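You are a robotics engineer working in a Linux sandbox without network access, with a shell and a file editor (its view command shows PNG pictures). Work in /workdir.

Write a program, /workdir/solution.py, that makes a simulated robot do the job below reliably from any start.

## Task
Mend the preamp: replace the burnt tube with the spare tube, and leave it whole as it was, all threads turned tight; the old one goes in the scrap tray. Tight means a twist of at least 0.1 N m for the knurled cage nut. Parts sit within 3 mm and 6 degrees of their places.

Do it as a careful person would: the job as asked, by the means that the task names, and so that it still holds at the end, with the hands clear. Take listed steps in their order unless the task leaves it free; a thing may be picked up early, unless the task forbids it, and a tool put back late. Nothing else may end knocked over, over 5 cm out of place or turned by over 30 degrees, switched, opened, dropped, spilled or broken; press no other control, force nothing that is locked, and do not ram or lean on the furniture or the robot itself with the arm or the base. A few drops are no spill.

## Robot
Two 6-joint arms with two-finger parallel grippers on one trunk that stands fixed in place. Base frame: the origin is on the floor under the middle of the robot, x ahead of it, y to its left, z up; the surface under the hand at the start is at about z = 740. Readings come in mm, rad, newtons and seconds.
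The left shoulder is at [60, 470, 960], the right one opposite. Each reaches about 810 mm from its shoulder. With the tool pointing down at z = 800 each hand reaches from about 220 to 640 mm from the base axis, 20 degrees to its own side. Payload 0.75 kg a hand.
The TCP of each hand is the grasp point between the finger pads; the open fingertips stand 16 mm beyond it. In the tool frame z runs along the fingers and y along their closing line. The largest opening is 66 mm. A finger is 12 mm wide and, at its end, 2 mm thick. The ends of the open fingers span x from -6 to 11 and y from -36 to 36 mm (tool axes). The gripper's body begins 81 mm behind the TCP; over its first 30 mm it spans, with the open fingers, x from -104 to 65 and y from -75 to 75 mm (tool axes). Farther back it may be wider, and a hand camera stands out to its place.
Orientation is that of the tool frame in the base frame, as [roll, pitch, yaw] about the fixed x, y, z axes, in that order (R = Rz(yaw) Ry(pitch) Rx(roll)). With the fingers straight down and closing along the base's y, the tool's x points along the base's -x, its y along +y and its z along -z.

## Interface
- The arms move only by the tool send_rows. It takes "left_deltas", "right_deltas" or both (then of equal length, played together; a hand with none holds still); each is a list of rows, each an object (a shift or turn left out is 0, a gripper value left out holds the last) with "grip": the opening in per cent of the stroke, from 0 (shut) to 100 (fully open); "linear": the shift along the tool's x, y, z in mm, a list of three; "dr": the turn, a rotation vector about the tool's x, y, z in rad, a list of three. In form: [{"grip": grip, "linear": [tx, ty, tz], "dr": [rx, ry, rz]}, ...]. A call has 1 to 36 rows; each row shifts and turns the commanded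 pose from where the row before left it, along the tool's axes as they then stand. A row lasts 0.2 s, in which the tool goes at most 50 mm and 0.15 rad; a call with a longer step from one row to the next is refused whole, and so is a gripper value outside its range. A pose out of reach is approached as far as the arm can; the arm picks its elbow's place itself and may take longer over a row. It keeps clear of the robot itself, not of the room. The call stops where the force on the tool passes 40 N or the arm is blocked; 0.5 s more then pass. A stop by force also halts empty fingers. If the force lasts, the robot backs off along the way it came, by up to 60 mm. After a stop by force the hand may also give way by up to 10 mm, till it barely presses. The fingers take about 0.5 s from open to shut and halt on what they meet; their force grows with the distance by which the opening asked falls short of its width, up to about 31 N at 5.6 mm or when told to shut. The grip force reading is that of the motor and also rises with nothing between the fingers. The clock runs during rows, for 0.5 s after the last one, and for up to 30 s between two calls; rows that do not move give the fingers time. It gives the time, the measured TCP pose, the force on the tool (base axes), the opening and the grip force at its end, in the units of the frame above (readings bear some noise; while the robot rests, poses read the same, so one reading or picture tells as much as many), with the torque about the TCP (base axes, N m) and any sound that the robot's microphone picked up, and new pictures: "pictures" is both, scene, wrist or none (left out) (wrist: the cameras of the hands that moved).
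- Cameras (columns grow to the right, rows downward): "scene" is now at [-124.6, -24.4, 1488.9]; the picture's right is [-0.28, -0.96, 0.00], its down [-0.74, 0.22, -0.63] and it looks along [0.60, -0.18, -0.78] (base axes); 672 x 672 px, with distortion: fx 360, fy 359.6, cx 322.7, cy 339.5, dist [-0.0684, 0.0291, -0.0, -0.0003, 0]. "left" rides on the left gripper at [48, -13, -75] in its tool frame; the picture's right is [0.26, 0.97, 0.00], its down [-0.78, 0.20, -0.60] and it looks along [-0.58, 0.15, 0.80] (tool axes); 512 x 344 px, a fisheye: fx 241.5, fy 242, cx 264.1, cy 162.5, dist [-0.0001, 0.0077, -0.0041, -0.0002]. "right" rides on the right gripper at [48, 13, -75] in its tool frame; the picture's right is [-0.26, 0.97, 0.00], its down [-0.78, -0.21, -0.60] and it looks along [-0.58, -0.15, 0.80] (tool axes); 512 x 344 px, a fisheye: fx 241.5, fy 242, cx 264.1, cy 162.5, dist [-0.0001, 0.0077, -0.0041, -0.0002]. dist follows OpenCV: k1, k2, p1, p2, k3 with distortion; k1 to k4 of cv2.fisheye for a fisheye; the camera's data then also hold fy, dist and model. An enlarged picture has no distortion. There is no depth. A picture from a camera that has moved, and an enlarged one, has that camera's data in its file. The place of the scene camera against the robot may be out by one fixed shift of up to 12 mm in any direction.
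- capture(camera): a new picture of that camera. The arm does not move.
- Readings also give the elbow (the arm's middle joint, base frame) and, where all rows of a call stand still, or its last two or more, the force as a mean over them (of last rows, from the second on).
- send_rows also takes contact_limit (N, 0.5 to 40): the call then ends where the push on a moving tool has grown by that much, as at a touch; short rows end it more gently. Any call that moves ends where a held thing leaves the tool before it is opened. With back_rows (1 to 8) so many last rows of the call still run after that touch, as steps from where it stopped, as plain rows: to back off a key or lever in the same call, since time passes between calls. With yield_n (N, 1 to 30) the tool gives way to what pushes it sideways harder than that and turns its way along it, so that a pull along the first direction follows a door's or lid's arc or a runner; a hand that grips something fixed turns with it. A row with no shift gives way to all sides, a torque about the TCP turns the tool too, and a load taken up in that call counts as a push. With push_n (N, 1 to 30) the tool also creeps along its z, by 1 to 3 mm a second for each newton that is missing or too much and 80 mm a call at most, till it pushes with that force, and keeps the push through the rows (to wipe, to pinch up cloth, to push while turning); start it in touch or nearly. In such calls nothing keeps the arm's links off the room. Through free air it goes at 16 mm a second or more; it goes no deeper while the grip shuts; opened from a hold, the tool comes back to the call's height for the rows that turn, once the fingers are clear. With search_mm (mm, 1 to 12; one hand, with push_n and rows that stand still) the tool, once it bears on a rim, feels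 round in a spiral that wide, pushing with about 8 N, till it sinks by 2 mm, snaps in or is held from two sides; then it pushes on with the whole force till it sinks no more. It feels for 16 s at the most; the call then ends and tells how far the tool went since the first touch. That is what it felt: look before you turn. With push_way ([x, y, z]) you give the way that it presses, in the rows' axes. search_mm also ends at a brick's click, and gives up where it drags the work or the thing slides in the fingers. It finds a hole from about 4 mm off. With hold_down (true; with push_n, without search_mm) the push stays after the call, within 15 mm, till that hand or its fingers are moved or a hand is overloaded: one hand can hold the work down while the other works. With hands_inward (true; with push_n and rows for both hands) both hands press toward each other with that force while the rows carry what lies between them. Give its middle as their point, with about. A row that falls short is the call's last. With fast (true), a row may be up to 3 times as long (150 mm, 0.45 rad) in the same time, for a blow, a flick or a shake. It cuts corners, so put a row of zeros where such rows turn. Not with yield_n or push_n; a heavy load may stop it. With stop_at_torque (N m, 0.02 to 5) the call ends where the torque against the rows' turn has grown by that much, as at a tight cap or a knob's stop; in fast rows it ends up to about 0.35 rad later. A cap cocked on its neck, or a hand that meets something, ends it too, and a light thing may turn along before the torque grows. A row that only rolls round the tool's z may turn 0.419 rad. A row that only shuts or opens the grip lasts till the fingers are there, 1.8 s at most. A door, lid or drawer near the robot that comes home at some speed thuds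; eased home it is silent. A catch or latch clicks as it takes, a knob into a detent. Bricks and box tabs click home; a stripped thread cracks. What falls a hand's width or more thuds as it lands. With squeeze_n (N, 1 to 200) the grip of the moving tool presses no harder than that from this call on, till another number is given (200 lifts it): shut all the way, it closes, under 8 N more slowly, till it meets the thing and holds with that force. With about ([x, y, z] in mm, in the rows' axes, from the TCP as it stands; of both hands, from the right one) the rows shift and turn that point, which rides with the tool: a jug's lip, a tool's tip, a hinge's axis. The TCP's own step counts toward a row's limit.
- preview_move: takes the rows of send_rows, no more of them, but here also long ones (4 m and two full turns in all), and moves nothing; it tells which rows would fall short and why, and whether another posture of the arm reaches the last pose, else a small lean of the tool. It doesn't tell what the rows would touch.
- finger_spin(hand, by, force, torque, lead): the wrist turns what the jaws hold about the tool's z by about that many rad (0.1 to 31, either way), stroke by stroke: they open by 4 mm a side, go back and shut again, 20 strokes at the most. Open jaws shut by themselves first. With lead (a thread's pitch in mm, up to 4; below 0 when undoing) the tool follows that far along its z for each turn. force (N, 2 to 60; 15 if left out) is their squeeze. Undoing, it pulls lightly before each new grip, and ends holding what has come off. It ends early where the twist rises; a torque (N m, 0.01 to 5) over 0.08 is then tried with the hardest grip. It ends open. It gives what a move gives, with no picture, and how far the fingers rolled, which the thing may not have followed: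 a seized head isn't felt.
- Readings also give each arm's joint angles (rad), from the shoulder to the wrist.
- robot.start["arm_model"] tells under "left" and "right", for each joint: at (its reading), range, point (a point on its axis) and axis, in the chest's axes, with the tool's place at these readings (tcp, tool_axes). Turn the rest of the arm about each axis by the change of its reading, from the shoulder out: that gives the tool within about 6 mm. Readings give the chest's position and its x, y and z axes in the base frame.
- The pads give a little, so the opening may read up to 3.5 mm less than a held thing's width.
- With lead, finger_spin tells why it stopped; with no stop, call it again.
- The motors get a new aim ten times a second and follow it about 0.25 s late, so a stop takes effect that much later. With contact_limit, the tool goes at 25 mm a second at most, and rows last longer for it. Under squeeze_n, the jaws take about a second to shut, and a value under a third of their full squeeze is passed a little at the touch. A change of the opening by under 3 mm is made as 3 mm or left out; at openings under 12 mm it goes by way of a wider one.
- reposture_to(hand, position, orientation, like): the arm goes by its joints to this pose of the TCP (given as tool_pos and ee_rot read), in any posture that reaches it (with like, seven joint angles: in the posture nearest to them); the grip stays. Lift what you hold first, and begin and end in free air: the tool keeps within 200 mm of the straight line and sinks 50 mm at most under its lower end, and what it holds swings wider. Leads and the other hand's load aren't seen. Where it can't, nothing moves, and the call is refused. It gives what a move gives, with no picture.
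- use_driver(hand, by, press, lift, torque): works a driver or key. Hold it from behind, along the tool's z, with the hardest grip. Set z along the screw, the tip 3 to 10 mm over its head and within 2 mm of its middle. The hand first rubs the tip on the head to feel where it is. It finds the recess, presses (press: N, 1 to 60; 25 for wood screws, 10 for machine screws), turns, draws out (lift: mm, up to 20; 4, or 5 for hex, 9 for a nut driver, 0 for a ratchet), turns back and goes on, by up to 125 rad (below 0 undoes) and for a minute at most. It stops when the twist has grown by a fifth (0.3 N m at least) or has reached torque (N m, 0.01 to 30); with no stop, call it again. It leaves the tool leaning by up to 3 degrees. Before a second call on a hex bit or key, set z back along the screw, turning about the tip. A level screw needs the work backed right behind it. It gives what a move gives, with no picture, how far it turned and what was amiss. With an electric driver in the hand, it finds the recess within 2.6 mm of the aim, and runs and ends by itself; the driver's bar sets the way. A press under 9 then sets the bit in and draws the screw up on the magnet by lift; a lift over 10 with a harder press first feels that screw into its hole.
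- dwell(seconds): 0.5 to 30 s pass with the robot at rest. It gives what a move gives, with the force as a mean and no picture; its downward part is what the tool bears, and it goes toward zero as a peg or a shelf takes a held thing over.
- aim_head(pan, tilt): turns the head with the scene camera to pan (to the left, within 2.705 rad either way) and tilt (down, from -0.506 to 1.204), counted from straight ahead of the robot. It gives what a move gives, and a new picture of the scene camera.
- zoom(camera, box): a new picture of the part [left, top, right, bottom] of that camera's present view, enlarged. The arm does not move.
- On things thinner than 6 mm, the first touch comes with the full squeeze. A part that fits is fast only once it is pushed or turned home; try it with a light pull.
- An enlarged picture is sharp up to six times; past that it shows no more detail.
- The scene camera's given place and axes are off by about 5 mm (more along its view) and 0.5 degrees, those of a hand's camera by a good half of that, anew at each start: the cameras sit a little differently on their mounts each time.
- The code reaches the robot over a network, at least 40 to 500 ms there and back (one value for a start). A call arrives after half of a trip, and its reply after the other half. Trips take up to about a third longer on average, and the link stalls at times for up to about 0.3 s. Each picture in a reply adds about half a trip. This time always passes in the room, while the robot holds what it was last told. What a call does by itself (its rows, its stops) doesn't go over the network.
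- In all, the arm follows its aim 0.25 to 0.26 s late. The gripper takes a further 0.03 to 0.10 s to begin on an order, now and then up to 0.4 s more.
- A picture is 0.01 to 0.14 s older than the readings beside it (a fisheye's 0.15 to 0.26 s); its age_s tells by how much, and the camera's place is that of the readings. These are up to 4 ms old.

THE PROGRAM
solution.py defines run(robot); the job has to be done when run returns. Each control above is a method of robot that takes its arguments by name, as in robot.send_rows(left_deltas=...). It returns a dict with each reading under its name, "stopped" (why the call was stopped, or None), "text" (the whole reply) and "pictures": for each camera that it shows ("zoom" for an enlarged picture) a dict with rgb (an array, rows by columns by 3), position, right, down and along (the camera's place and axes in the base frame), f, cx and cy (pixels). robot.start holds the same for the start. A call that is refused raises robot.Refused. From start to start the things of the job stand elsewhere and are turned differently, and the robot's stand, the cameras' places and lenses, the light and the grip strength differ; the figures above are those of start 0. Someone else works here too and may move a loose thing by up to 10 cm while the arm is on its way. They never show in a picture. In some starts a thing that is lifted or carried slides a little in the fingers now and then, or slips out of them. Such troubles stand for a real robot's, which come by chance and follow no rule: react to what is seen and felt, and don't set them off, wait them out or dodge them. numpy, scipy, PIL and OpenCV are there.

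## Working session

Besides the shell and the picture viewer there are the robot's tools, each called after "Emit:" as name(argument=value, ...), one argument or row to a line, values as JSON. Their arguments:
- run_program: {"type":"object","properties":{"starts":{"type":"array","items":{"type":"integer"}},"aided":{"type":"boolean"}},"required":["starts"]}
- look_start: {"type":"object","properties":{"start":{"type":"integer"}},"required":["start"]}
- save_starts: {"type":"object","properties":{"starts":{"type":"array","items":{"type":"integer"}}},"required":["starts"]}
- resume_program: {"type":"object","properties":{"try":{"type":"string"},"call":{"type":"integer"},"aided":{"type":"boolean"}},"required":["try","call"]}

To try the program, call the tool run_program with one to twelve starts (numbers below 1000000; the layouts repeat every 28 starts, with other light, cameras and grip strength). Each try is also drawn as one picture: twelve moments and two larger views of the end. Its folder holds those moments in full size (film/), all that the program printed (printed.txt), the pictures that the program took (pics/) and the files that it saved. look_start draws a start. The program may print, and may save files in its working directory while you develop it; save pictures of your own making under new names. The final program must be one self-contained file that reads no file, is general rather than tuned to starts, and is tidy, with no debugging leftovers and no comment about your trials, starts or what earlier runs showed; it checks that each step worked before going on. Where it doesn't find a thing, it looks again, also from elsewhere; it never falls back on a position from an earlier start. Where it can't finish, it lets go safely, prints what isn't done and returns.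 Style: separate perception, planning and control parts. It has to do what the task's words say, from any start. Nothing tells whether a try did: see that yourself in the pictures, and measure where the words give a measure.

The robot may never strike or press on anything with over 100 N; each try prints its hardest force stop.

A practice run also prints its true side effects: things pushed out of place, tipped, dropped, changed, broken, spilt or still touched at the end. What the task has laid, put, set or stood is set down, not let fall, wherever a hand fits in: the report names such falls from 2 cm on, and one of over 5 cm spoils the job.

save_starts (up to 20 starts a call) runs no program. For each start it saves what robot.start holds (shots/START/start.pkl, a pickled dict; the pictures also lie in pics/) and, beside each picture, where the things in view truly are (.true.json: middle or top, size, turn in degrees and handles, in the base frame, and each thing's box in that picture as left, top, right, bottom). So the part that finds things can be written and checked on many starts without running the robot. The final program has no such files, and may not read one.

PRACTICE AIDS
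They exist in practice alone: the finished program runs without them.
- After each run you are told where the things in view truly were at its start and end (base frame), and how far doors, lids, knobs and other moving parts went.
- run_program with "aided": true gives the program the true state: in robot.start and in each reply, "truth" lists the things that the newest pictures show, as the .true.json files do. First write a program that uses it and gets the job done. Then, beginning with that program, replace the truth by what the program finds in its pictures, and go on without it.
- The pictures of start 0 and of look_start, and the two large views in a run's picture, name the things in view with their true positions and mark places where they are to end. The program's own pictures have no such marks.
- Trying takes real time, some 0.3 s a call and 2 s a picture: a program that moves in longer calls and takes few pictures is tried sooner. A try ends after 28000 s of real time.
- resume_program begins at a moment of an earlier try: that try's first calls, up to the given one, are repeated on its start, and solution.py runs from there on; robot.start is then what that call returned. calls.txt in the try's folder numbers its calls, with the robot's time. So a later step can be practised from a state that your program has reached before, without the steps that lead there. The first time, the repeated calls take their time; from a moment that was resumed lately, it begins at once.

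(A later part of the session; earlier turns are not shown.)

```bash
cd /workdir && cat src/f_job.py src/g_job.py
```

```text
# ======================================================================
# Control: the moves that the job is made of
# ======================================================================

WRIST_END, NUT_IN_HAND, AWKWARD = 2.8, np.array([0.7, 0, 11.0]), 3.5


class Worker:
    def __init__(self, robot):
        self.link = Link(robot)
        self.hands = [Hand(self.link, side) for side in ("left", "right")]
        self.bench = Bench(self.link, self.hands)

    # ---- getting about

    @staticmethod
    def home_of(hand):
        return upright((250, 550 * hand.sign, 1080), 0)

    def at_home(self, hand):
        return norm(hand.miss(self.home_of(hand))[:3]) < 40

    def travel(self, hand, goal):
        """Takes the hand to goal round all known things, the other hand having gone out of its way."""
        for other in self.hands:
            if other is not hand and not self.at_home(other):
                self.go(other, self.home_of(other))
        self.go(hand, goal)

    def go(self, hand, goal):
        obstacles, pace = self.bench.obstacles(), 26.0 if hand.held else 40.0
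        for _ in range(3):
            if hand.follow(plan_route(hand, goal, obstacles, pace)):
                return
            if self.link.reply["stopped"]:
                break
        raise Setback(f"the {hand.side} arm was stopped on its way: {self.link.reply['stopped']}")

    def withdraw(self):
        for hand in self.hands:
            if not self.at_home(hand):
                self.go(hand, self.home_of(hand))

    # ---- finding things

    def find_preamp(self):
        self.withdraw()
        for pan, tilt in ((0.25, 0.95), (0.0, 0.85), (0.4, 1.05), (-0.3, 1.0)):
            self.link.call("aim_head", pan=pan, tilt=tilt)
            if self.bench.find_preamp():
                return
        raise Setback("the preamp was not found")

    def calibrate(self, hand):
        """Measures the hand's camera against its fingers, and the arm against the preamp."""
        bench = self.bench
        for station in mount_poses(hand, bench.free, bench.obstacles())[:4]:
            self.travel(hand, station)
            if hand.find_mount():
                break
        else:
            raise Setback(f"the {hand.side} camera does not see its fingers")
        sightings = 0
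        for back, height, yaw in ((40, 270, 0), (40, 240, -60), (80, 290, -30), (60, 260, 40)):
            self.travel(hand, upright(carry(bench.preamp.frame, (-back, 60 * hand.sign, height)), yaw * DEG * hand.sign))
            sightings += bench.bearings(hand)
            if sightings == 2:
                return
        raise Setback(f"the {hand.side} camera does not see the preamp")

    def find(self, thing):
        """Makes sure of a thing's place: by the scene camera, else by the hands' cameras from several sides."""
        bench = self.bench
        bench.survey()
        if thing.place is None and not all(map(self.at_home, self.hands)):
            self.withdraw()
            bench.survey()
        near = bench.preamp.middle * Y if thing.last is None else thing.last[:3, 3]
        points = lattice((200, 560), (-260, 580), TABLE, 210)
        for point in sorted(points, key=lambda point: norm((point - near)[:2]))[:8]:
            if thing.place is not None:
                return
            station = lookout([hand for hand in self.hands if not hand.held], point, bench.obstacles())
            if station:
                station[0].grip(STROKE)
                self.travel(*station)
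                bench.scan(station[0], thing, point)
        if thing.place is None:
            raise Setback(f"the {thing.name} was not found")

    def sight(self, hand, thing):
        """Looks at a thing from where the hand is, before it comes nearer."""
        if self.bench.preamp in (thing, thing.bearer):
            if not self.bench.bearings(hand):
                raise Setback("the preamp is not where it was")
        elif not self.bench.locate(hand, thing):
            thing.lose()
            raise Setback(f"the {thing.name} is not where it was")

    def look(self, hand):
        """Measures the held thing against the fingers and the hand against the preamp."""
        self.bench.measure_hold(hand)
        self.sight(hand, self.bench.preamp)

    # ---- taking and putting

    def reach(self, hand, thing, grasp):
        """Brings the open fingers round a thing, looking as they come."""
        hand.grip(thing.opening)
        self.travel(hand, shifted(thing.frame @ grasp, Z * 55))
        self.sight(hand, thing)
        hand.glide(shifted(thing.frame @ grasp, Z * 27), pace=10)
        self.sight(hand, thing)
        hand.glide(thing.frame @ grasp, pace=5)
        hand.settle(thing.frame @ grasp, across=0.9, height=1.2, tilt=0.02, tries=3)

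    def clasp(self, hand, thing):
        hand.relax(grip_row(0), squeeze_n=thing.squeeze)
        self.check_grip(hand, thing)

    @staticmethod
    def check_grip(hand, thing):
        if abs(hand.opening - thing.width) > 3.5:
            raise Setback(f"the {thing.name} is not between the fingers")

    @staticmethod
    def comes_free(hand, forces):
        """Pulls upwards with these forces in turn; where the thing stays, the hand goes back to where it was."""
        start = hand.frame
        for force in forces:
            for _ in range(3):
                rise = hand.press(force * Z)
                if hand.position[2] > start[2, 3] + 11:
                    return True
                if rise < 1.5:
                    break
        hand.glide(start, pace=4)
        return False

    def take(self, thing, plan):
        hand, rise, plugged = plan.hand, thing.rise if thing.bearer else 45.0, thing.seated and isinstance(thing, Tube)
        self.reach(hand, thing, plan.turn @ plan.grasp)
        start = thing.frame @ plan.turn @ plan.grasp
        self.clasp(hand, thing)
        offset = (inv(hand.frame) @ start)[:3, 3] * [1, 0, 1]
        if plugged and not self.comes_free(hand, (4, 7, 10, 14, 18)):
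            raise Setback("the tube does not come out of its socket")
        hand.held, thing.bearer, thing.place, thing.seated = thing, hand, pose(offset) @ inv(plan.grasp), False
        hand.glide(shifted(start, Z * 12), shifted(start, Z * rise), pace=8)
        self.bench.measure_hold(hand)

    def parking(self, thing):
        bench = self.bench
        return parking_places(thing, bench.free, bench.obstacles(thing, bench.trunk), bench.preamp.middle)

    def best_for(self, hand, places):
        """The best of the places for the held thing as it is held, or None."""
        return places.best(hand, inv(hand.held.place), hand.held.opening, self.bench.obstacles())[1]

    def fetch(self, thing, goals, hands):
        """Takes a thing up in a grip that suits one of the goals, by way of a handier spot on the table if need be."""
        if thing.bearer in self.hands:
            if thing.bearer in hands and self.best_for(thing.bearer, goals) is not None:
                return thing.bearer
            self.set_down(thing.bearer, self.parking(thing))
        obstacles = self.bench.obstacles(thing)
        plan = plan_carry(hands, thing, goals, obstacles)
        if plan is None or plan.cost > AWKWARD and thing.bearer is None:
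            places = relay_places(hands, thing, self.parking(thing), goals, obstacles)
            relay = plan_carry(self.hands, thing, places, obstacles)
            if relay and (plan is None or relay.cost < 1.5 * plan.cost):
                self.take(thing, relay)
                self.set_down(relay.hand, places)
                plan = plan_carry(hands, thing, goals, obstacles)
        if plan is None:
            raise Setback(f"no hand can carry the {thing.name}")
        self.take(thing, plan)
        return plan.hand

    def release(self, hand, bearer):
        thing, hand.held = hand.held, None
        thing.hand_to(bearer)
        hand.relax(grip_row(thing.opening), {})
        hand.glide(shifted(hand.frame, Z * 40), pace=12)

    def set_down(self, hand, places, vessel=None):
        """Sets the held thing down at the best of the places, on the table or in a vessel, and lets go once it bears."""
        thing, goal = hand.held, self.best_for(hand, places)
        if goal is None:
            raise Setback(f"there is no place for the {thing.name}")
        self.travel(hand, shifted(goal @ inv(thing.place), Z * 45))
        self.bench.measure_hold(hand)
        if vessel:
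            place = inv(vessel.frame) @ goal
            self.sight(hand, vessel)
            goal = vessel.frame @ place
            hand.glide(shifted(goal @ inv(thing.place), Z * 35), pace=8)
        tool = goal @ inv(thing.place)
        hand.glide(shifted(tool, Z * 9), pace=8)
        hand.glide(shifted(tool, -2 * Z), pace=3, push=-Z * (thing.weight + 0.7), rest=1)
        if hand.miss(tool)[2] < -8:
            raise Setback(f"something is in the way of the {thing.name}")
        self.release(hand, vessel)
        if not vessel:
            thing.lay(thing.spot)
            thing.doubt = 3.0

    def seat(self, hand, places):
        """Lowers the held part into its seat on the preamp and presses it home."""
        part, preamp, goal = hand.held, self.bench.preamp, self.best_for(hand, places)
        if goal is None:
            raise Setback(f"the {part.name} cannot be put in as it is held")
        place = inv(preamp.frame) @ goal

        def tool(height, aside=0 * Z):
            return shifted(preamp.frame @ place, Z * height + aside) @ inv(part.place)

        self.travel(hand, tool(part.rise))
        self.look(hand)
        if isinstance(part, Cage):
            hand.settle(tool(part.rise), across=1.0, height=3, tilt=0.012, tries=3)
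        for aside in (0 * Z, 0 * Z, 1.2 * X, -1.2 * X, 1.2 * Y, -1.2 * Y):
            hand.glide(tool(part.entry + 6), pace=7)
            self.look(hand)
            hand.settle(tool(part.entry + 4, aside), carry(part.place, Z * part.lead), across=0.5, height=2, tilt=0.008)
            self.link.sounds = ""
            hand.glide(tool(0, aside), pace=2.5, rest=1)
            if self.press_home(hand, place):
                break
        else:
            raise Setback(f"the {part.name} does not go home")
        self.release(hand, preamp)
        part.place, preamp.doubt = place, 1.5
        self.check_seat(hand, part)

    def press_home(self, hand, place):
        """Presses the held part down; a tube is home when it snaps in, any other part when it is seen to be down."""
        part = hand.held
        for force in part.presses:
            if "snap" not in self.link.sounds:
                hand.press(-force * Z)
        hand.relax({})
        if isinstance(part, Tube):
            return "snap" in self.link.sounds
        self.look(hand)
        amiss = twist_between(self.bench.preamp.frame @ place, part.frame)
        return amiss[2] < 4 and norm(amiss[3:]) < 0.04

    def check_seat(self, hand, part):
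        amiss = self.bench.measure_seat(hand, part)
        part.seated = amiss is None or (norm(amiss[:3]) < 4 and norm(amiss[3:]) < 0.05)
        if not part.seated:
            part.put(twist_pose(amiss, part.middle) @ part.frame)
            raise Setback(f"the {part.name} does not sit in its place")

    # ---- the nuts

    def over_post(self, hand, nut, height, wrist, point=NUT_IN_HAND):
        """The tool with this point of it on the nut's post and its last joint at wrist, as upright as its reach allows."""
        goal = carry(self.bench.preamp.frame, (*nut.seat[:2, 3], height))
        tool = upright(goal, 0)
        for _ in range(4):
            tool = hand.within_reach(shifted(tool, goal - carry(tool, point)))
            tool = tool @ flat(0 * Z, hand.sign * hand.model.postures(tool[None])[0, 5] - wrist)
        return shifted(tool, goal - carry(tool, point))

    def hand_for(self, nut):
        spot = carry(self.bench.preamp.frame, nut.seat[:3, 3])
        return min(self.hands, key=lambda hand: norm(spot - hand.kinematics.shoulder))

    def grip_on_post(self, hand, nut, wrist):
        return self.over_post(hand, nut, NUT_FOOT + NUT_HEIGHT / 2 + 0.45 * (nut.place[2, 3] - NUT_FOOT), wrist)

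    def regrip(self, hand, nut, wrist):
        """Shuts the fingers on a nut on its post with the last joint at wrist, coming from afar or from the last stroke."""
        if norm(hand.miss(self.grip_on_post(hand, nut, wrist))[:3]) > 15:
            self.reach(hand, nut, inv(nut.frame) @ self.grip_on_post(hand, nut, wrist))
        else:
            hand.roll(wrist - hand.wrist, first=[grip_row(nut.opening)])
        hand.settle(self.grip_on_post(hand, nut, wrist), NUT_IN_HAND, across=0.8, height=1.4, tilt=0.03)
        self.clasp(hand, nut)

    @staticmethod
    def count_turn(nut, angle):
        nut.place[2, 3] = np.clip(nut.place[2, 3] + PITCH * angle / (2 * np.pi), NUT_FOOT, NUT_FOOT + THREAD)

    def unscrew(self, nut):
        """Turns a nut off its post and lifts it clear."""
        hand, nut.seated = self.hand_for(nut), False
        for _ in range(12):
            self.regrip(hand, nut, -WRIST_END)
            start, grasp = hand.wrist, inv(nut.frame) @ hand.frame
            hand.roll(WRIST_END - start)
            self.check_grip(hand, nut)
            self.count_turn(nut, hand.wrist - start)
            if nut.place[2, 3] > NUT_FOOT + THREAD - 0.9 and self.comes_free(hand, (4, 5.5)):
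                break
        else:
            raise Setback(f"the {nut.name} does not come off")
        hand.held, nut.bearer, nut.place = nut, hand, inv(upright(Z * grasp[2, 3], 0))
        hand.glide(shifted(hand.frame, Z * 25), pace=10)
        self.bench.measure_hold(hand)

    def screw_on(self, hand):
        """Sets the held nut on its post and turns it till its thread holds against a pull."""
        nut = hand.held

        def tool(foot):
            return self.over_post(hand, nut, foot, WRIST_END, carry(nut.place, 0 * Z))

        self.travel(hand, tool(POST_TOP + 28))
        self.look(hand)
        for push in (5, 6.5, 8, 8, 10):
            hand.glide(tool(POST_TOP + 6), pace=7)
            self.look(hand)
            hand.settle(tool(POST_TOP + 3), carry(nut.place, 0 * Z), across=0.4, height=1.5, tilt=0.02)
            hand.glide(tool(NUT_FOOT + THREAD - 2), pace=2, rest=1)
            hand.press(-push * Z)
            hand.roll(-WRIST_END - hand.wrist, pace=0.25, push=-push * Z, stop_at_torque=0.2)
            if not self.comes_free(hand, (3, 4.5)):
                break
            hand.roll(WRIST_END - hand.wrist)
        else:
            raise Setback(f"the thread of the {nut.name} does not take")
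        hand.held, nut.bearer, nut.place = None, self.bench.preamp, shifted(nut.seat, Z * (THREAD - 0.9))

    def tighten(self, nut):
        """Runs a nut down in strokes; the last bit goes in small steps, and a fresh grip has to meet the same twist."""
        hand = self.hand_for(nut)
        for _ in range(12):
            self.regrip(hand, nut, WRIST_END)
            start = hand.wrist
            run = min(2 * np.pi * (nut.place[2, 3] - NUT_FOOT) / PITCH - 2.0, start + WRIST_END)
            if run > 0.3:
                hand.roll(-run, pace=0.35, stop_at_torque=0.08)
            tight = self.wind_up(hand, nut)
            self.count_turn(nut, hand.wrist - start)
            if tight:
                self.regrip(hand, nut, hand.wrist + 1.0)
                if max(hand.wind(-0.12) for _ in range(3)) > 0.14:
                    break
        else:
            raise Setback(f"the {nut.name} does not come tight")
        hand.relax(grip_row(nut.opening), {})
        hand.glide(shifted(hand.frame, Z * 40), pace=12)
        nut.place, nut.seated, self.bench.preamp.doubt = nut.seat.copy(), True, 1.5

    def wind_up(self, hand, nut):
        """Turns on in small steps to the end of the stroke; tells whether the twist has risen to that of a tight nut."""
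        twists = [0.0, 0.0]
        while hand.wrist > 0.2 - WRIST_END and len(twists) < 32:
            self.check_grip(hand, nut)
            twists.append(hand.wind(-0.2))
            if min(twists[-3:]) > 0.12 or min(twists[-2:]) > 0.17:
                return True
        return False


# ======================================================================
# Control: the job, step by step
# ======================================================================

TRIES_PER_STEP = 4


class Job(Worker):
    """Picks each step from where the parts are, so that it can go on after any setback."""

    def __init__(self, robot):
        super().__init__(robot)
        self.uncalibrated, self.burnt = list(self.hands), None

    def steps_left(self):
        """What remains to be done, in its order: each step's name, its method and that method's arguments."""
        bench, steps = self.bench, []
        if self.uncalibrated:
            steps.append(("find the things on the bench", self.orient))
        if not bench.spare.seated:
            steps += [(f"take the {part.name} off", self.remove, part)
                      for part in (*bench.nuts, bench.cage, bench.bar) if part.bearer is not None]
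        if self.burnt is None or self.burnt.bearer is not bench.tray:
            steps.append(("lay the burnt tube in the scrap tray", self.scrap))
        for part in (bench.spare, bench.bar, bench.cage):
            if steps or not part.seated:
                steps.append((f"fit the {part.name}", self.fit, part))
        opened = bool(steps)
        return steps + [(f"screw the {nut.name} tight", self.fasten, nut)
                        for nut in bench.nuts[::-1] if opened or not nut.seated]

    def orient(self):
        bench = self.bench
        self.find_preamp()
        bench.find_leaflet()
        bench.survey()
        bench.preamp.doubt = 0.2
        while self.uncalibrated:
            self.calibrate(self.uncalibrated[0])
            self.uncalibrated.pop(0)
        for thing in (bench.spare, bench.tray):
            if thing.place is None:
                self.find(thing)

    def remove(self, part):
        if isinstance(part, Nut) and part.bearer is self.bench.preamp:
            self.unscrew(part)
        self.bench.survey()
        places = self.parking(part)
        self.set_down(self.fetch(part, places, self.hands), places)

    def scrap(self):
        bench = self.bench
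        if self.burnt is None:
            self.withdraw()
            self.burnt = bench.burnt_tube()
            if self.burnt is None:
                raise Setback("the burnt tube cannot be told from the others")
            bench.spare.seat = self.burnt.seat
        self.find(bench.tray)
        if self.burnt.place is None:
            self.find(self.burnt)
        places = tray_places(bench.tray)
        self.set_down(self.fetch(self.burnt, places, self.hands), places, bench.tray)

    def fit(self, part):
        self.find(part)
        places = likenesses(part, self.bench.preamp.frame @ part.seat, part.rise)
        self.seat(self.fetch(part, places, self.hands), places)

    def fasten(self, nut):
        if nut.bearer is not self.bench.preamp:
            self.find(nut)
            self.screw_on(self.fetch(nut, self.parking(nut), [self.hand_for(nut)]))
        self.tighten(nut)

    def recover(self):
        """After a setback: lets go of what is not being carried, clears the view and looks at the preamp afresh."""
        for hand in self.hands:
            if not hand.held and hand.squeeze > 5:
                hand.relax(grip_row(hand.opening + 11), {})
        self.find_preamp()
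        self.bench.preamp.doubt = 3.0

    def work(self):
        failures, shaken = [], False
        while self.steps_left():
            name, step, *arguments = self.steps_left()[0]
            if failures.count(name) == TRIES_PER_STEP:
                return
            try:
                if shaken:
                    self.recover()
                shaken = False
                step(*arguments)
            except Setback as setback:
                print(f"Setback while trying to {name}: {setback}.")
                failures.append(name)
                shaken = True

    def leave(self):
        """Sets down whatever is still held and takes the hands away."""
        for hand in self.hands:
            try:
                if hand.held:
                    self.set_down(hand, self.parking(hand.held))
                elif hand.squeeze > 5:
                    hand.relax(grip_row(hand.opening + 11), {})
                if not self.at_home(hand):
                    self.go(hand, self.home_of(hand))
            except Setback as setback:
                print(f"The {hand.side} hand is not clear: {setback}.")


def run(robot):
    job = Job(robot)
    job.work()
    job.leave()
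    left = [name for name, *_ in job.steps_left()]
    print("Not done: " + "; ".join(left) + "." if left else "The preamp is mended.")
```

```bash
cd /workdir && cat src/d_hand.py
```

```text
# ======================================================================
# Control: one arm with its gripper and camera
# ======================================================================

STROKE = 66.0
STIFFNESS = np.array([110.0, 120.0, 220.0, 42.0, 60.0, 14.0])
SELF_STEERING = {"push_n", "yield_n"}
STRETCH = np.array([0, -0.5, 1, 0, -0.5, 0])
ROLL = np.eye(6)[5]


class Link:
    """The line to the robot; it hands each reply's readings to both hands."""

    def __init__(self, robot):
        self.robot, self.reply, self.hands, self.moving, self.sounds = robot, robot.start, [], False, ""

    def call(self, control, **arguments):
        """Pictures are older than the readings beside them, so the arms come to rest before one is taken."""
        if self.moving and control in ("capture", "zoom"):
            self.call("dwell", seconds=0.5)
        self.moving = control in ("send_rows", "aim_head")
        try:
            reply = getattr(self.robot, control)(**arguments)
        except self.robot.Refused as refusal:
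            raise Setback(f"the robot refused {control}: {refusal}") from refusal
        if "left_tool_pos" in reply:
            self.reply = reply
            self.sounds += "".join(line for line in reply["text"].splitlines() if line.startswith("heard"))
            for hand in self.hands:
                hand.read(reply)
        return reply


class Arm:
    """Moves one soft arm. Each motor's aim is led ahead of its joint by what friction and load take."""

    def __init__(self, link, side):
        self.link, self.side, self.sign = link, side, 1 if side == "left" else -1
        start = link.reply
        chest = pose(start["chest position"], np.array(start["chest axes"], float).T)
        self.kinematics = Kinematics(link.robot.start["arm_model"][side], chest)
        self.model = ArmModel(self.kinematics)
        self.joints, self.held = None, None
        self.read(start)
        self.aim = self.felt_aim()
        link.hands.append(self)

    def read(self, reply):
        turn = Rotation.from_euler("xyz", reply[self.side + "_ee_rot"]).as_matrix()
        told = pose(reply[self.side + "_tool_pos"], turn)
        joints = np.array(reply[self.side + "_joint angles"], float)[JOINTS]
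        scale = np.array([6, 6, 6, 900, 900, 900.0])
        slope = self.kinematics.jacobian(joints) * scale[:, None]
        miss = twist_between(self.kinematics.forward(joints), told) * scale
        joints += np.linalg.solve(slope.T @ slope + 1500.0 ** 2 * np.eye(6), slope.T @ miss)
        if self.joints is not None:
            self.model.moved(norm((joints - self.joints) * [500, 500, 330, 200, 200, 100]))
        self.joints = joints
        self.opening = float(reply[self.side + "_grip_width"])
        self.squeeze = float(reply[self.side + "_grip_force"])
        self.force = np.array(reply[self.side + "_wrist_force"], float)
        self.torque = np.array(reply[self.side + "_ft_torque"], float)

    @property
    def frame(self):
        return self.model.tool(self.joints)

    @property
    def position(self):
        return self.frame[:3, 3]

    def miss(self, goal):
        return twist_between(self.frame, goal)

    def band(self, joints):
        """The leads at which each joint just moves backwards and forwards, with what the hand holds."""
        return self.friction(joints) + (self.lead_for(joints, self.held.weight * Z) if self.held else 0)

    def friction(self, joints):
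        points = self.kinematics.chain(joints)[1]
        reach = norm((points[4] - points[1])[:2])
        return np.array([[-3.5, -14 - 0.062 * reach, -12.5, -2.5, -5.5, -4], [2.5, -2.5, 2.5, 3.5, 3.5, 4]]) / 1000

    def felt_aim(self):
        """The motors' aim as their torques tell it."""
        _, points, axes = self.kinematics.chain(self.joints)
        torques = np.r_[(np.cross(points[4] - points[:3], self.force) * axes[:3]).sum(1) / 1000,
                        axes[3:] @ self.torque]
        return self.joints + self.friction(self.joints).mean(0) - (torques - [0, 0.7, 0.2, 0, 0, 0]) / STIFFNESS

    def within_reach(self, goal, elbow=ELBOW_LEAST):
        """The goal, leaned about the grasp point as far as is needed to keep the elbow bent."""
        shoulder, span = self.model.span(elbow)
        for _ in range(6):
            arm = carry(goal, -HAND_LENGTH * Z) - shoulder
            axis = np.cross(goal[:3, 2], unit(arm))
            if norm(arm) < span + 0.01 or norm(axis) < 0.2:
                break
            goal = twist_pose(np.r_[0, 0, 0, axis * (norm(arm) - span) / HAND_LENGTH / (axis @ axis)], goal[:3, 3]) @ goal
        return goal

    def solve(self, goal):
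        """Motor angles that truly put the tool at goal, or None."""
        joints = self.model.joints_for(self.within_reach(goal))
        if joints is None:
            return None
        joints[5] = wrap(joints[5])
        limits = self.kinematics.limits
        return joints if ((joints > limits[:, 0] + 0.04) & (joints < limits[:, 1] - 0.04)).all() else None

    def rows(self, aims):
        """Rows through the aims, split where a step is too long for one."""
        rows, before = [], self.aim
        for aim in aims:
            step = twist_between(self.kinematics.forward(before), self.kinematics.forward(aim))
            only_rolls = np.abs(aim - before)[:5].max() < 1e-9
            count = int(max(norm(step[:3]) / 46, norm(step[3:]) / (0.41 if only_rolls else 0.143))) + 1
            frames = [self.kinematics.forward(before + (aim - before) * part / count) for part in range(count + 1)]
            for first, second in zip(frames, frames[1:]):
                step = inv(first) @ second
                row = {"linear": step[:3, 3].tolist(), "dr": rotvec(step[:3, :3]).tolist()}
                rows.append({"dr": [0.0, 0.0, row["dr"][2]]} if only_rolls else row)
            before = aim
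        return rows

    def send(self, rows, aim=None, **options):
        """Plays rows that end at aim; tells whether all of them ran."""
        whole = True
        for first in range(0, len(rows), 36):
            reply = self.link.call("send_rows", **{self.side + "_deltas": rows[first:first + 36]}, **options)
            if reply["stopped"] or "out of reach" in reply["text"]:
                whole = False
                break
        if not whole or SELF_STEERING & set(options):
            self.aim = self.felt_aim()
        elif aim is not None:
            self.aim = aim
        if self.held and not self.feels(self.held):
            self.held.lose()
            name, self.held = self.held.name, None
            raise Setback(f"the {name} has slipped out of the fingers")
        return whole

    def feels(self, thing):
        return self.opening > thing.width - 5

    def drive(self, aims, rest=0, **options):
        return self.send(self.rows(aims) + [{}] * rest, aims[-1], **options)

    def lead_for(self, joints, force):
        """The further lead that makes the tool push with force."""
        return self.kinematics.jacobian(joints)[:3].T @ force / 1000 / STIFFNESS

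    def follow(self, postures, push=None, rest=0, **options):
        """Takes the joints through the postures; with push (N) the tool is expected to touch something."""
        start, band = self.joints, self.band(self.joints)
        lead, before, aims = np.clip(self.aim - start, *band), start, []
        for joints in postures:
            way, band = joints - before, self.band(joints)
            lead = lead + np.clip(np.where(way > 0, band[1], band[0]) - lead, -30 * abs(way), 30 * abs(way))
            aims.append(joints + lead + (0 if push is None else self.lead_for(joints, push)))
            before = joints
        whole = self.drive(aims, rest, **options)
        if whole and push is None:
            self.forgive_stretch()
            arrived = (np.abs(self.joints - start) > 0.004) & (np.abs(lead - band).min(0) < 0.001)
            self.aim = self.aim + np.where(arrived, 0.5, 0) * (self.joints + lead - self.aim)
            self.aim = np.clip(self.aim, self.joints + band[0] - 0.012, self.joints + band[1] + 0.012)
        return whole

    def forgive_stretch(self):
        """The robot solves a nearly stretched arm loosely; the elbow shows by how much."""
        lead, band = (self.aim - self.joints)[2], self.band(self.joints)[:, 2]
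        self.aim = self.aim - STRETCH * (lead - np.clip(lead, *band))

    def line(self, goals, pace, start=None):
        """Postures along straight lines through the goals, at most pace mm apart."""
        postures = [self.joints if start is None else start]
        frame = self.model.tool(postures[0])
        for goal in goals:
            twist = twist_between(frame, goal)
            count = int(max(norm(twist[:3]) / pace, norm(twist[3:]) / min(0.12, pace / 150))) + 1
            for part in (np.arange(count) + 1) / count:
                joints = self.solve(twist_pose(twist * part, frame[:3, 3]) @ frame)
                if joints is None or np.abs(joints - postures[-1]).max() > 1.0:
                    raise Setback(f"the {self.side} hand cannot reach {goal[:3, 3].round()}")
                postures.append(joints)
            frame = goal
        return postures[1:]

    def glide(self, *goals, pace=20.0, **options):
        return self.follow(self.line(goals, pace), **options)

    def arc(self, start, end, pace):
        """Postures along a straight line in joint space."""
        frames = self.kinematics.skeletons(np.linspace(start, end, 13))[2]
        steps = np.array([twist_between(before, after) for before, after in zip(frames, frames[1:])])
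        length = np.linalg.norm(steps[:, :3], axis=1).max() / pace
        turn = np.linalg.norm(steps[:, 3:], axis=1).max() / min(0.125, pace / 240)
        return list(np.linspace(start, end, int(12 * max(length, turn)) + 2)[1:])

    def press(self, force, rest=1, steps=2):
        """Pushes with about this force (N) beyond the friction; tells how far the tool gave way along it."""
        start, band = self.position, self.band(self.joints)
        lead = self.lead_for(self.joints, force)
        slack = band.mean(0) + np.clip(8 * lead, *(band - band.mean(0)))
        self.drive([self.joints + slack + lead * (i + 1) / steps for i in range(steps)], rest)
        return float((self.position - start) @ unit(force))

    def relax(self, *then, **options):
        """Aims at the middle of each joint's friction, where the arm neither pushes nor creeps, then plays rows."""
        aim = self.joints + self.band(self.joints).mean(0)
        return self.send(self.rows([aim]) + list(then), aim, **options)

    def correction(self, goal, point, tolerances):
        """What is amiss, and the step of the fewest and finest joints that mends it (None when all is well)."""
        across, height, tilt = tolerances
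        weights = across / np.array([across, across, height, tilt, tilt, tilt])
        here, goal = carry(self.frame, point), self.within_reach(goal)
        miss = np.r_[carry(goal, point) - here, self.miss(goal)[3:]] * weights
        slope = self.kinematics.jacobian(self.joints)
        slope[:3] += np.cross(slope[3:].T, here - self.position).T
        slope *= weights[:, None]
        choices = [[3, 4, 5], [0, 3, 4, 5], [0, 1, 3, 4, 5], [0, 2, 3, 4, 5], [0, 1, 2, 3, 4, 5]]
        stretched = self.joints[2] < ELBOW_LEAST - 0.08 and norm(miss[3:]) < 3 * across
        if max(norm(miss[:2]), abs(miss[2]), 0 if stretched else norm(miss[3:])) < across:
            return miss / weights, None
        for used in choices[:3] if stretched else choices:
            step = np.zeros(6)
            step[used] = np.linalg.solve(slope[:, used].T @ slope[:, used] + 9 * np.eye(len(used)),
                                         slope[:, used].T @ miss)
            if norm(miss - slope @ step) < 0.7 * across:
                break
        return miss / weights, step

    def settle(self, goal, point=0 * Z, across=0.5, height=1.2, tilt=0.012, tries=7):
        """Brings a point of the tool to where goal has it; the last millimetres are the wrist's."""
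        for attempt in range(tries + 1):
            lenience = 1 if attempt < tries - 1 else 3
            miss, step = self.correction(goal, point, (across, height * lenience, tilt * lenience))
            if step is None or attempt == tries:
                return miss
            start, band = self.joints, self.band(self.joints)
            moving = np.abs(step) > 0.0008
            lead = np.where(moving, np.where(step > 0, band[1], band[0]), band.mean(0))
            if self.drive([start + step * moving + lead], rest=1):
                self.forgive_stretch()
                self.aim = self.aim + np.where(moving, 0.6, 0) * np.clip(self.joints + lead - self.aim, -0.012, 0.012)

    @property
    def wrist(self):
        """The last joint's angle, counted anticlockwise as seen from behind the hand."""
        return self.sign * self.joints[5]

    def roll(self, angle, pace=0.41, first=(), push=0 * Z, **options):
        """Turns the last joint alone, all others relaxed but for the push; first are rows to play before."""
        relaxed = self.joints + self.band(self.joints).mean(0) + self.lead_for(self.joints, push)
        count = int(abs(angle) / pace) + 1
        aims = [relaxed + ROLL * self.sign * angle * i / count for i in range(count + 1)]
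        rows = self.rows(aims)
        return self.send(rows[:1] + list(first) + rows[1:], aims[-1], **options)

    def wind(self, angle):
        """Turns the last joint on by a small angle; tells the twist (N m) that it then meets."""
        self.drive([self.aim + ROLL * self.sign * angle], rest=2)
        return float(np.sign(angle) * self.torque @ self.kinematics.forward(self.joints)[:3, 2])


def grip_row(opening):
    return {"grip": float(np.clip(100 * opening / STROKE, 0, 100))}


class Hand(Arm):
    """An arm with its fingers and its camera."""

    def __init__(self, link, side):
        super().__init__(link, side)
        picture = link.call("capture", camera=side)["pictures"][side]
        self.lens = View(picture)
        self.mount = inv(self.kinematics.forward(self.joints)) @ self.lens.frame

    def grip(self, opening, rest=0, **options):
        return self.send([grip_row(opening)] + [{}] * rest, **options)

    def fingers(self, margin=1.5):
        return finger_solids(self.opening, margin=margin), self.frame

    def view(self, box=None, finest=np.inf):
        if box is None:
            view = View(self.link.call("capture", camera=self.side)["pictures"][self.side])
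        else:
            view = View(self.link.call("zoom", camera=self.side, box=list(box))["pictures"]["zoom"], finest)
        view.frame = self.frame @ self.mount
        return view

    def close_view(self, points):
        """An enlarged picture of these points, or the plain one where they fill most of it."""
        self.lens.frame = self.frame @ self.mount
        return self.view(self.lens.box_round(points, 24, 110), 4 * norm(points.mean(0) - self.lens.eye))

    def find_mount(self, openings=(66, 24)):
        """Measures where the camera sits against the fingertips."""
        views = []
        for opening in openings:
            self.grip(opening, rest=1)
            views.append((self.view((150, 50, 380, 204)), self.opening))
        spread, supports = np.array([2.5, 2.5, 2.5, 0.005, 0.005, 0.005]), []
        doubt, pivot = np.diag(spread ** 2), self.mount[:3, 3].copy()
        for view, opening in views:
            view.frame = self.mount
            bodies = [(finger_solids(opening, BLACK), np.eye(4))]
            start = None if supports else search_edges(view, bodies, [], 12 * Z, 36)
            fit = fit_edges(view, bodies, [], pivot, doubt, (24, 14, 8, 5, 3), start=start)
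            supports.append(fit.support)
            if fit.holds(0.6):
                self.mount, doubt = inv(fit.motion) @ self.mount, fit.covariance
        return min(supports) >= 0.6

    def register(self, view, landmarks, others, pivot, loose, least=40, widest=54):
        """Corrects the arm's model by where the landmarks show in its camera's view.

        loose is how far they may have moved on the table (mm); the result is their share of the
        correction, or None where the picture does not show them.
        """
        slope, doubt = self.model.doubt(self.joints, pivot)
        own = np.diag(np.square([loose, loose, 0, 0, 0, min(loose / 50, 0.15)]))
        doubt, others = doubt + own, [*others, self.fingers(2.5)]
        blur = view.focal[0] * np.sqrt(np.trace(doubt[:3, :3])) / norm(pivot - view.eye)
        rolls = (-0.07, -0.035, 0, 0.035, 0.07) if doubt[5, 5] > 0.02 ** 2 else (0,)
        start = search_edges(view, landmarks, others, pivot, min(widest, 3 * blur), rolls) if min(widest, blur) > 5 else None
        fit = fit_edges(view, landmarks, others, pivot, doubt, (12, 8, 5, 3), start=start)
        if not fit.holds(0.45, least):
            return None
        self.model.learn(slope, doubt, -fit.twist, fit.covariance)
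        view.frame = self.frame @ self.mount
        return twist_pose(own @ np.linalg.solve(doubt, fit.twist), pivot)

    def outline(self):
        """Rough solids of the whole arm, for what it hides from the scene camera."""
        (elbow,), (wrist,), _ = self.model.skeletons(self.joints[None])
        bodies = [([Box((-35, 35), (-65, 65), (-80, 20), UNKNOWN), Box((-40, 70), (-85, 85), (-110, -65), UNKNOWN),
                    Box((-125, 45), (-45, 45), (-235, -88), UNKNOWN)], self.frame)]
        for start, end in ((self.kinematics.shoulder, elbow), (elbow, wrist)):
            turn = Rotation.align_vectors([unit(end - start)], [Z])[0].as_matrix()
            bodies.append(([Cylinder(0, 0, 55, (-40, norm(end - start) + 30), UNKNOWN)], pose(start, turn)))
        return bodies
```

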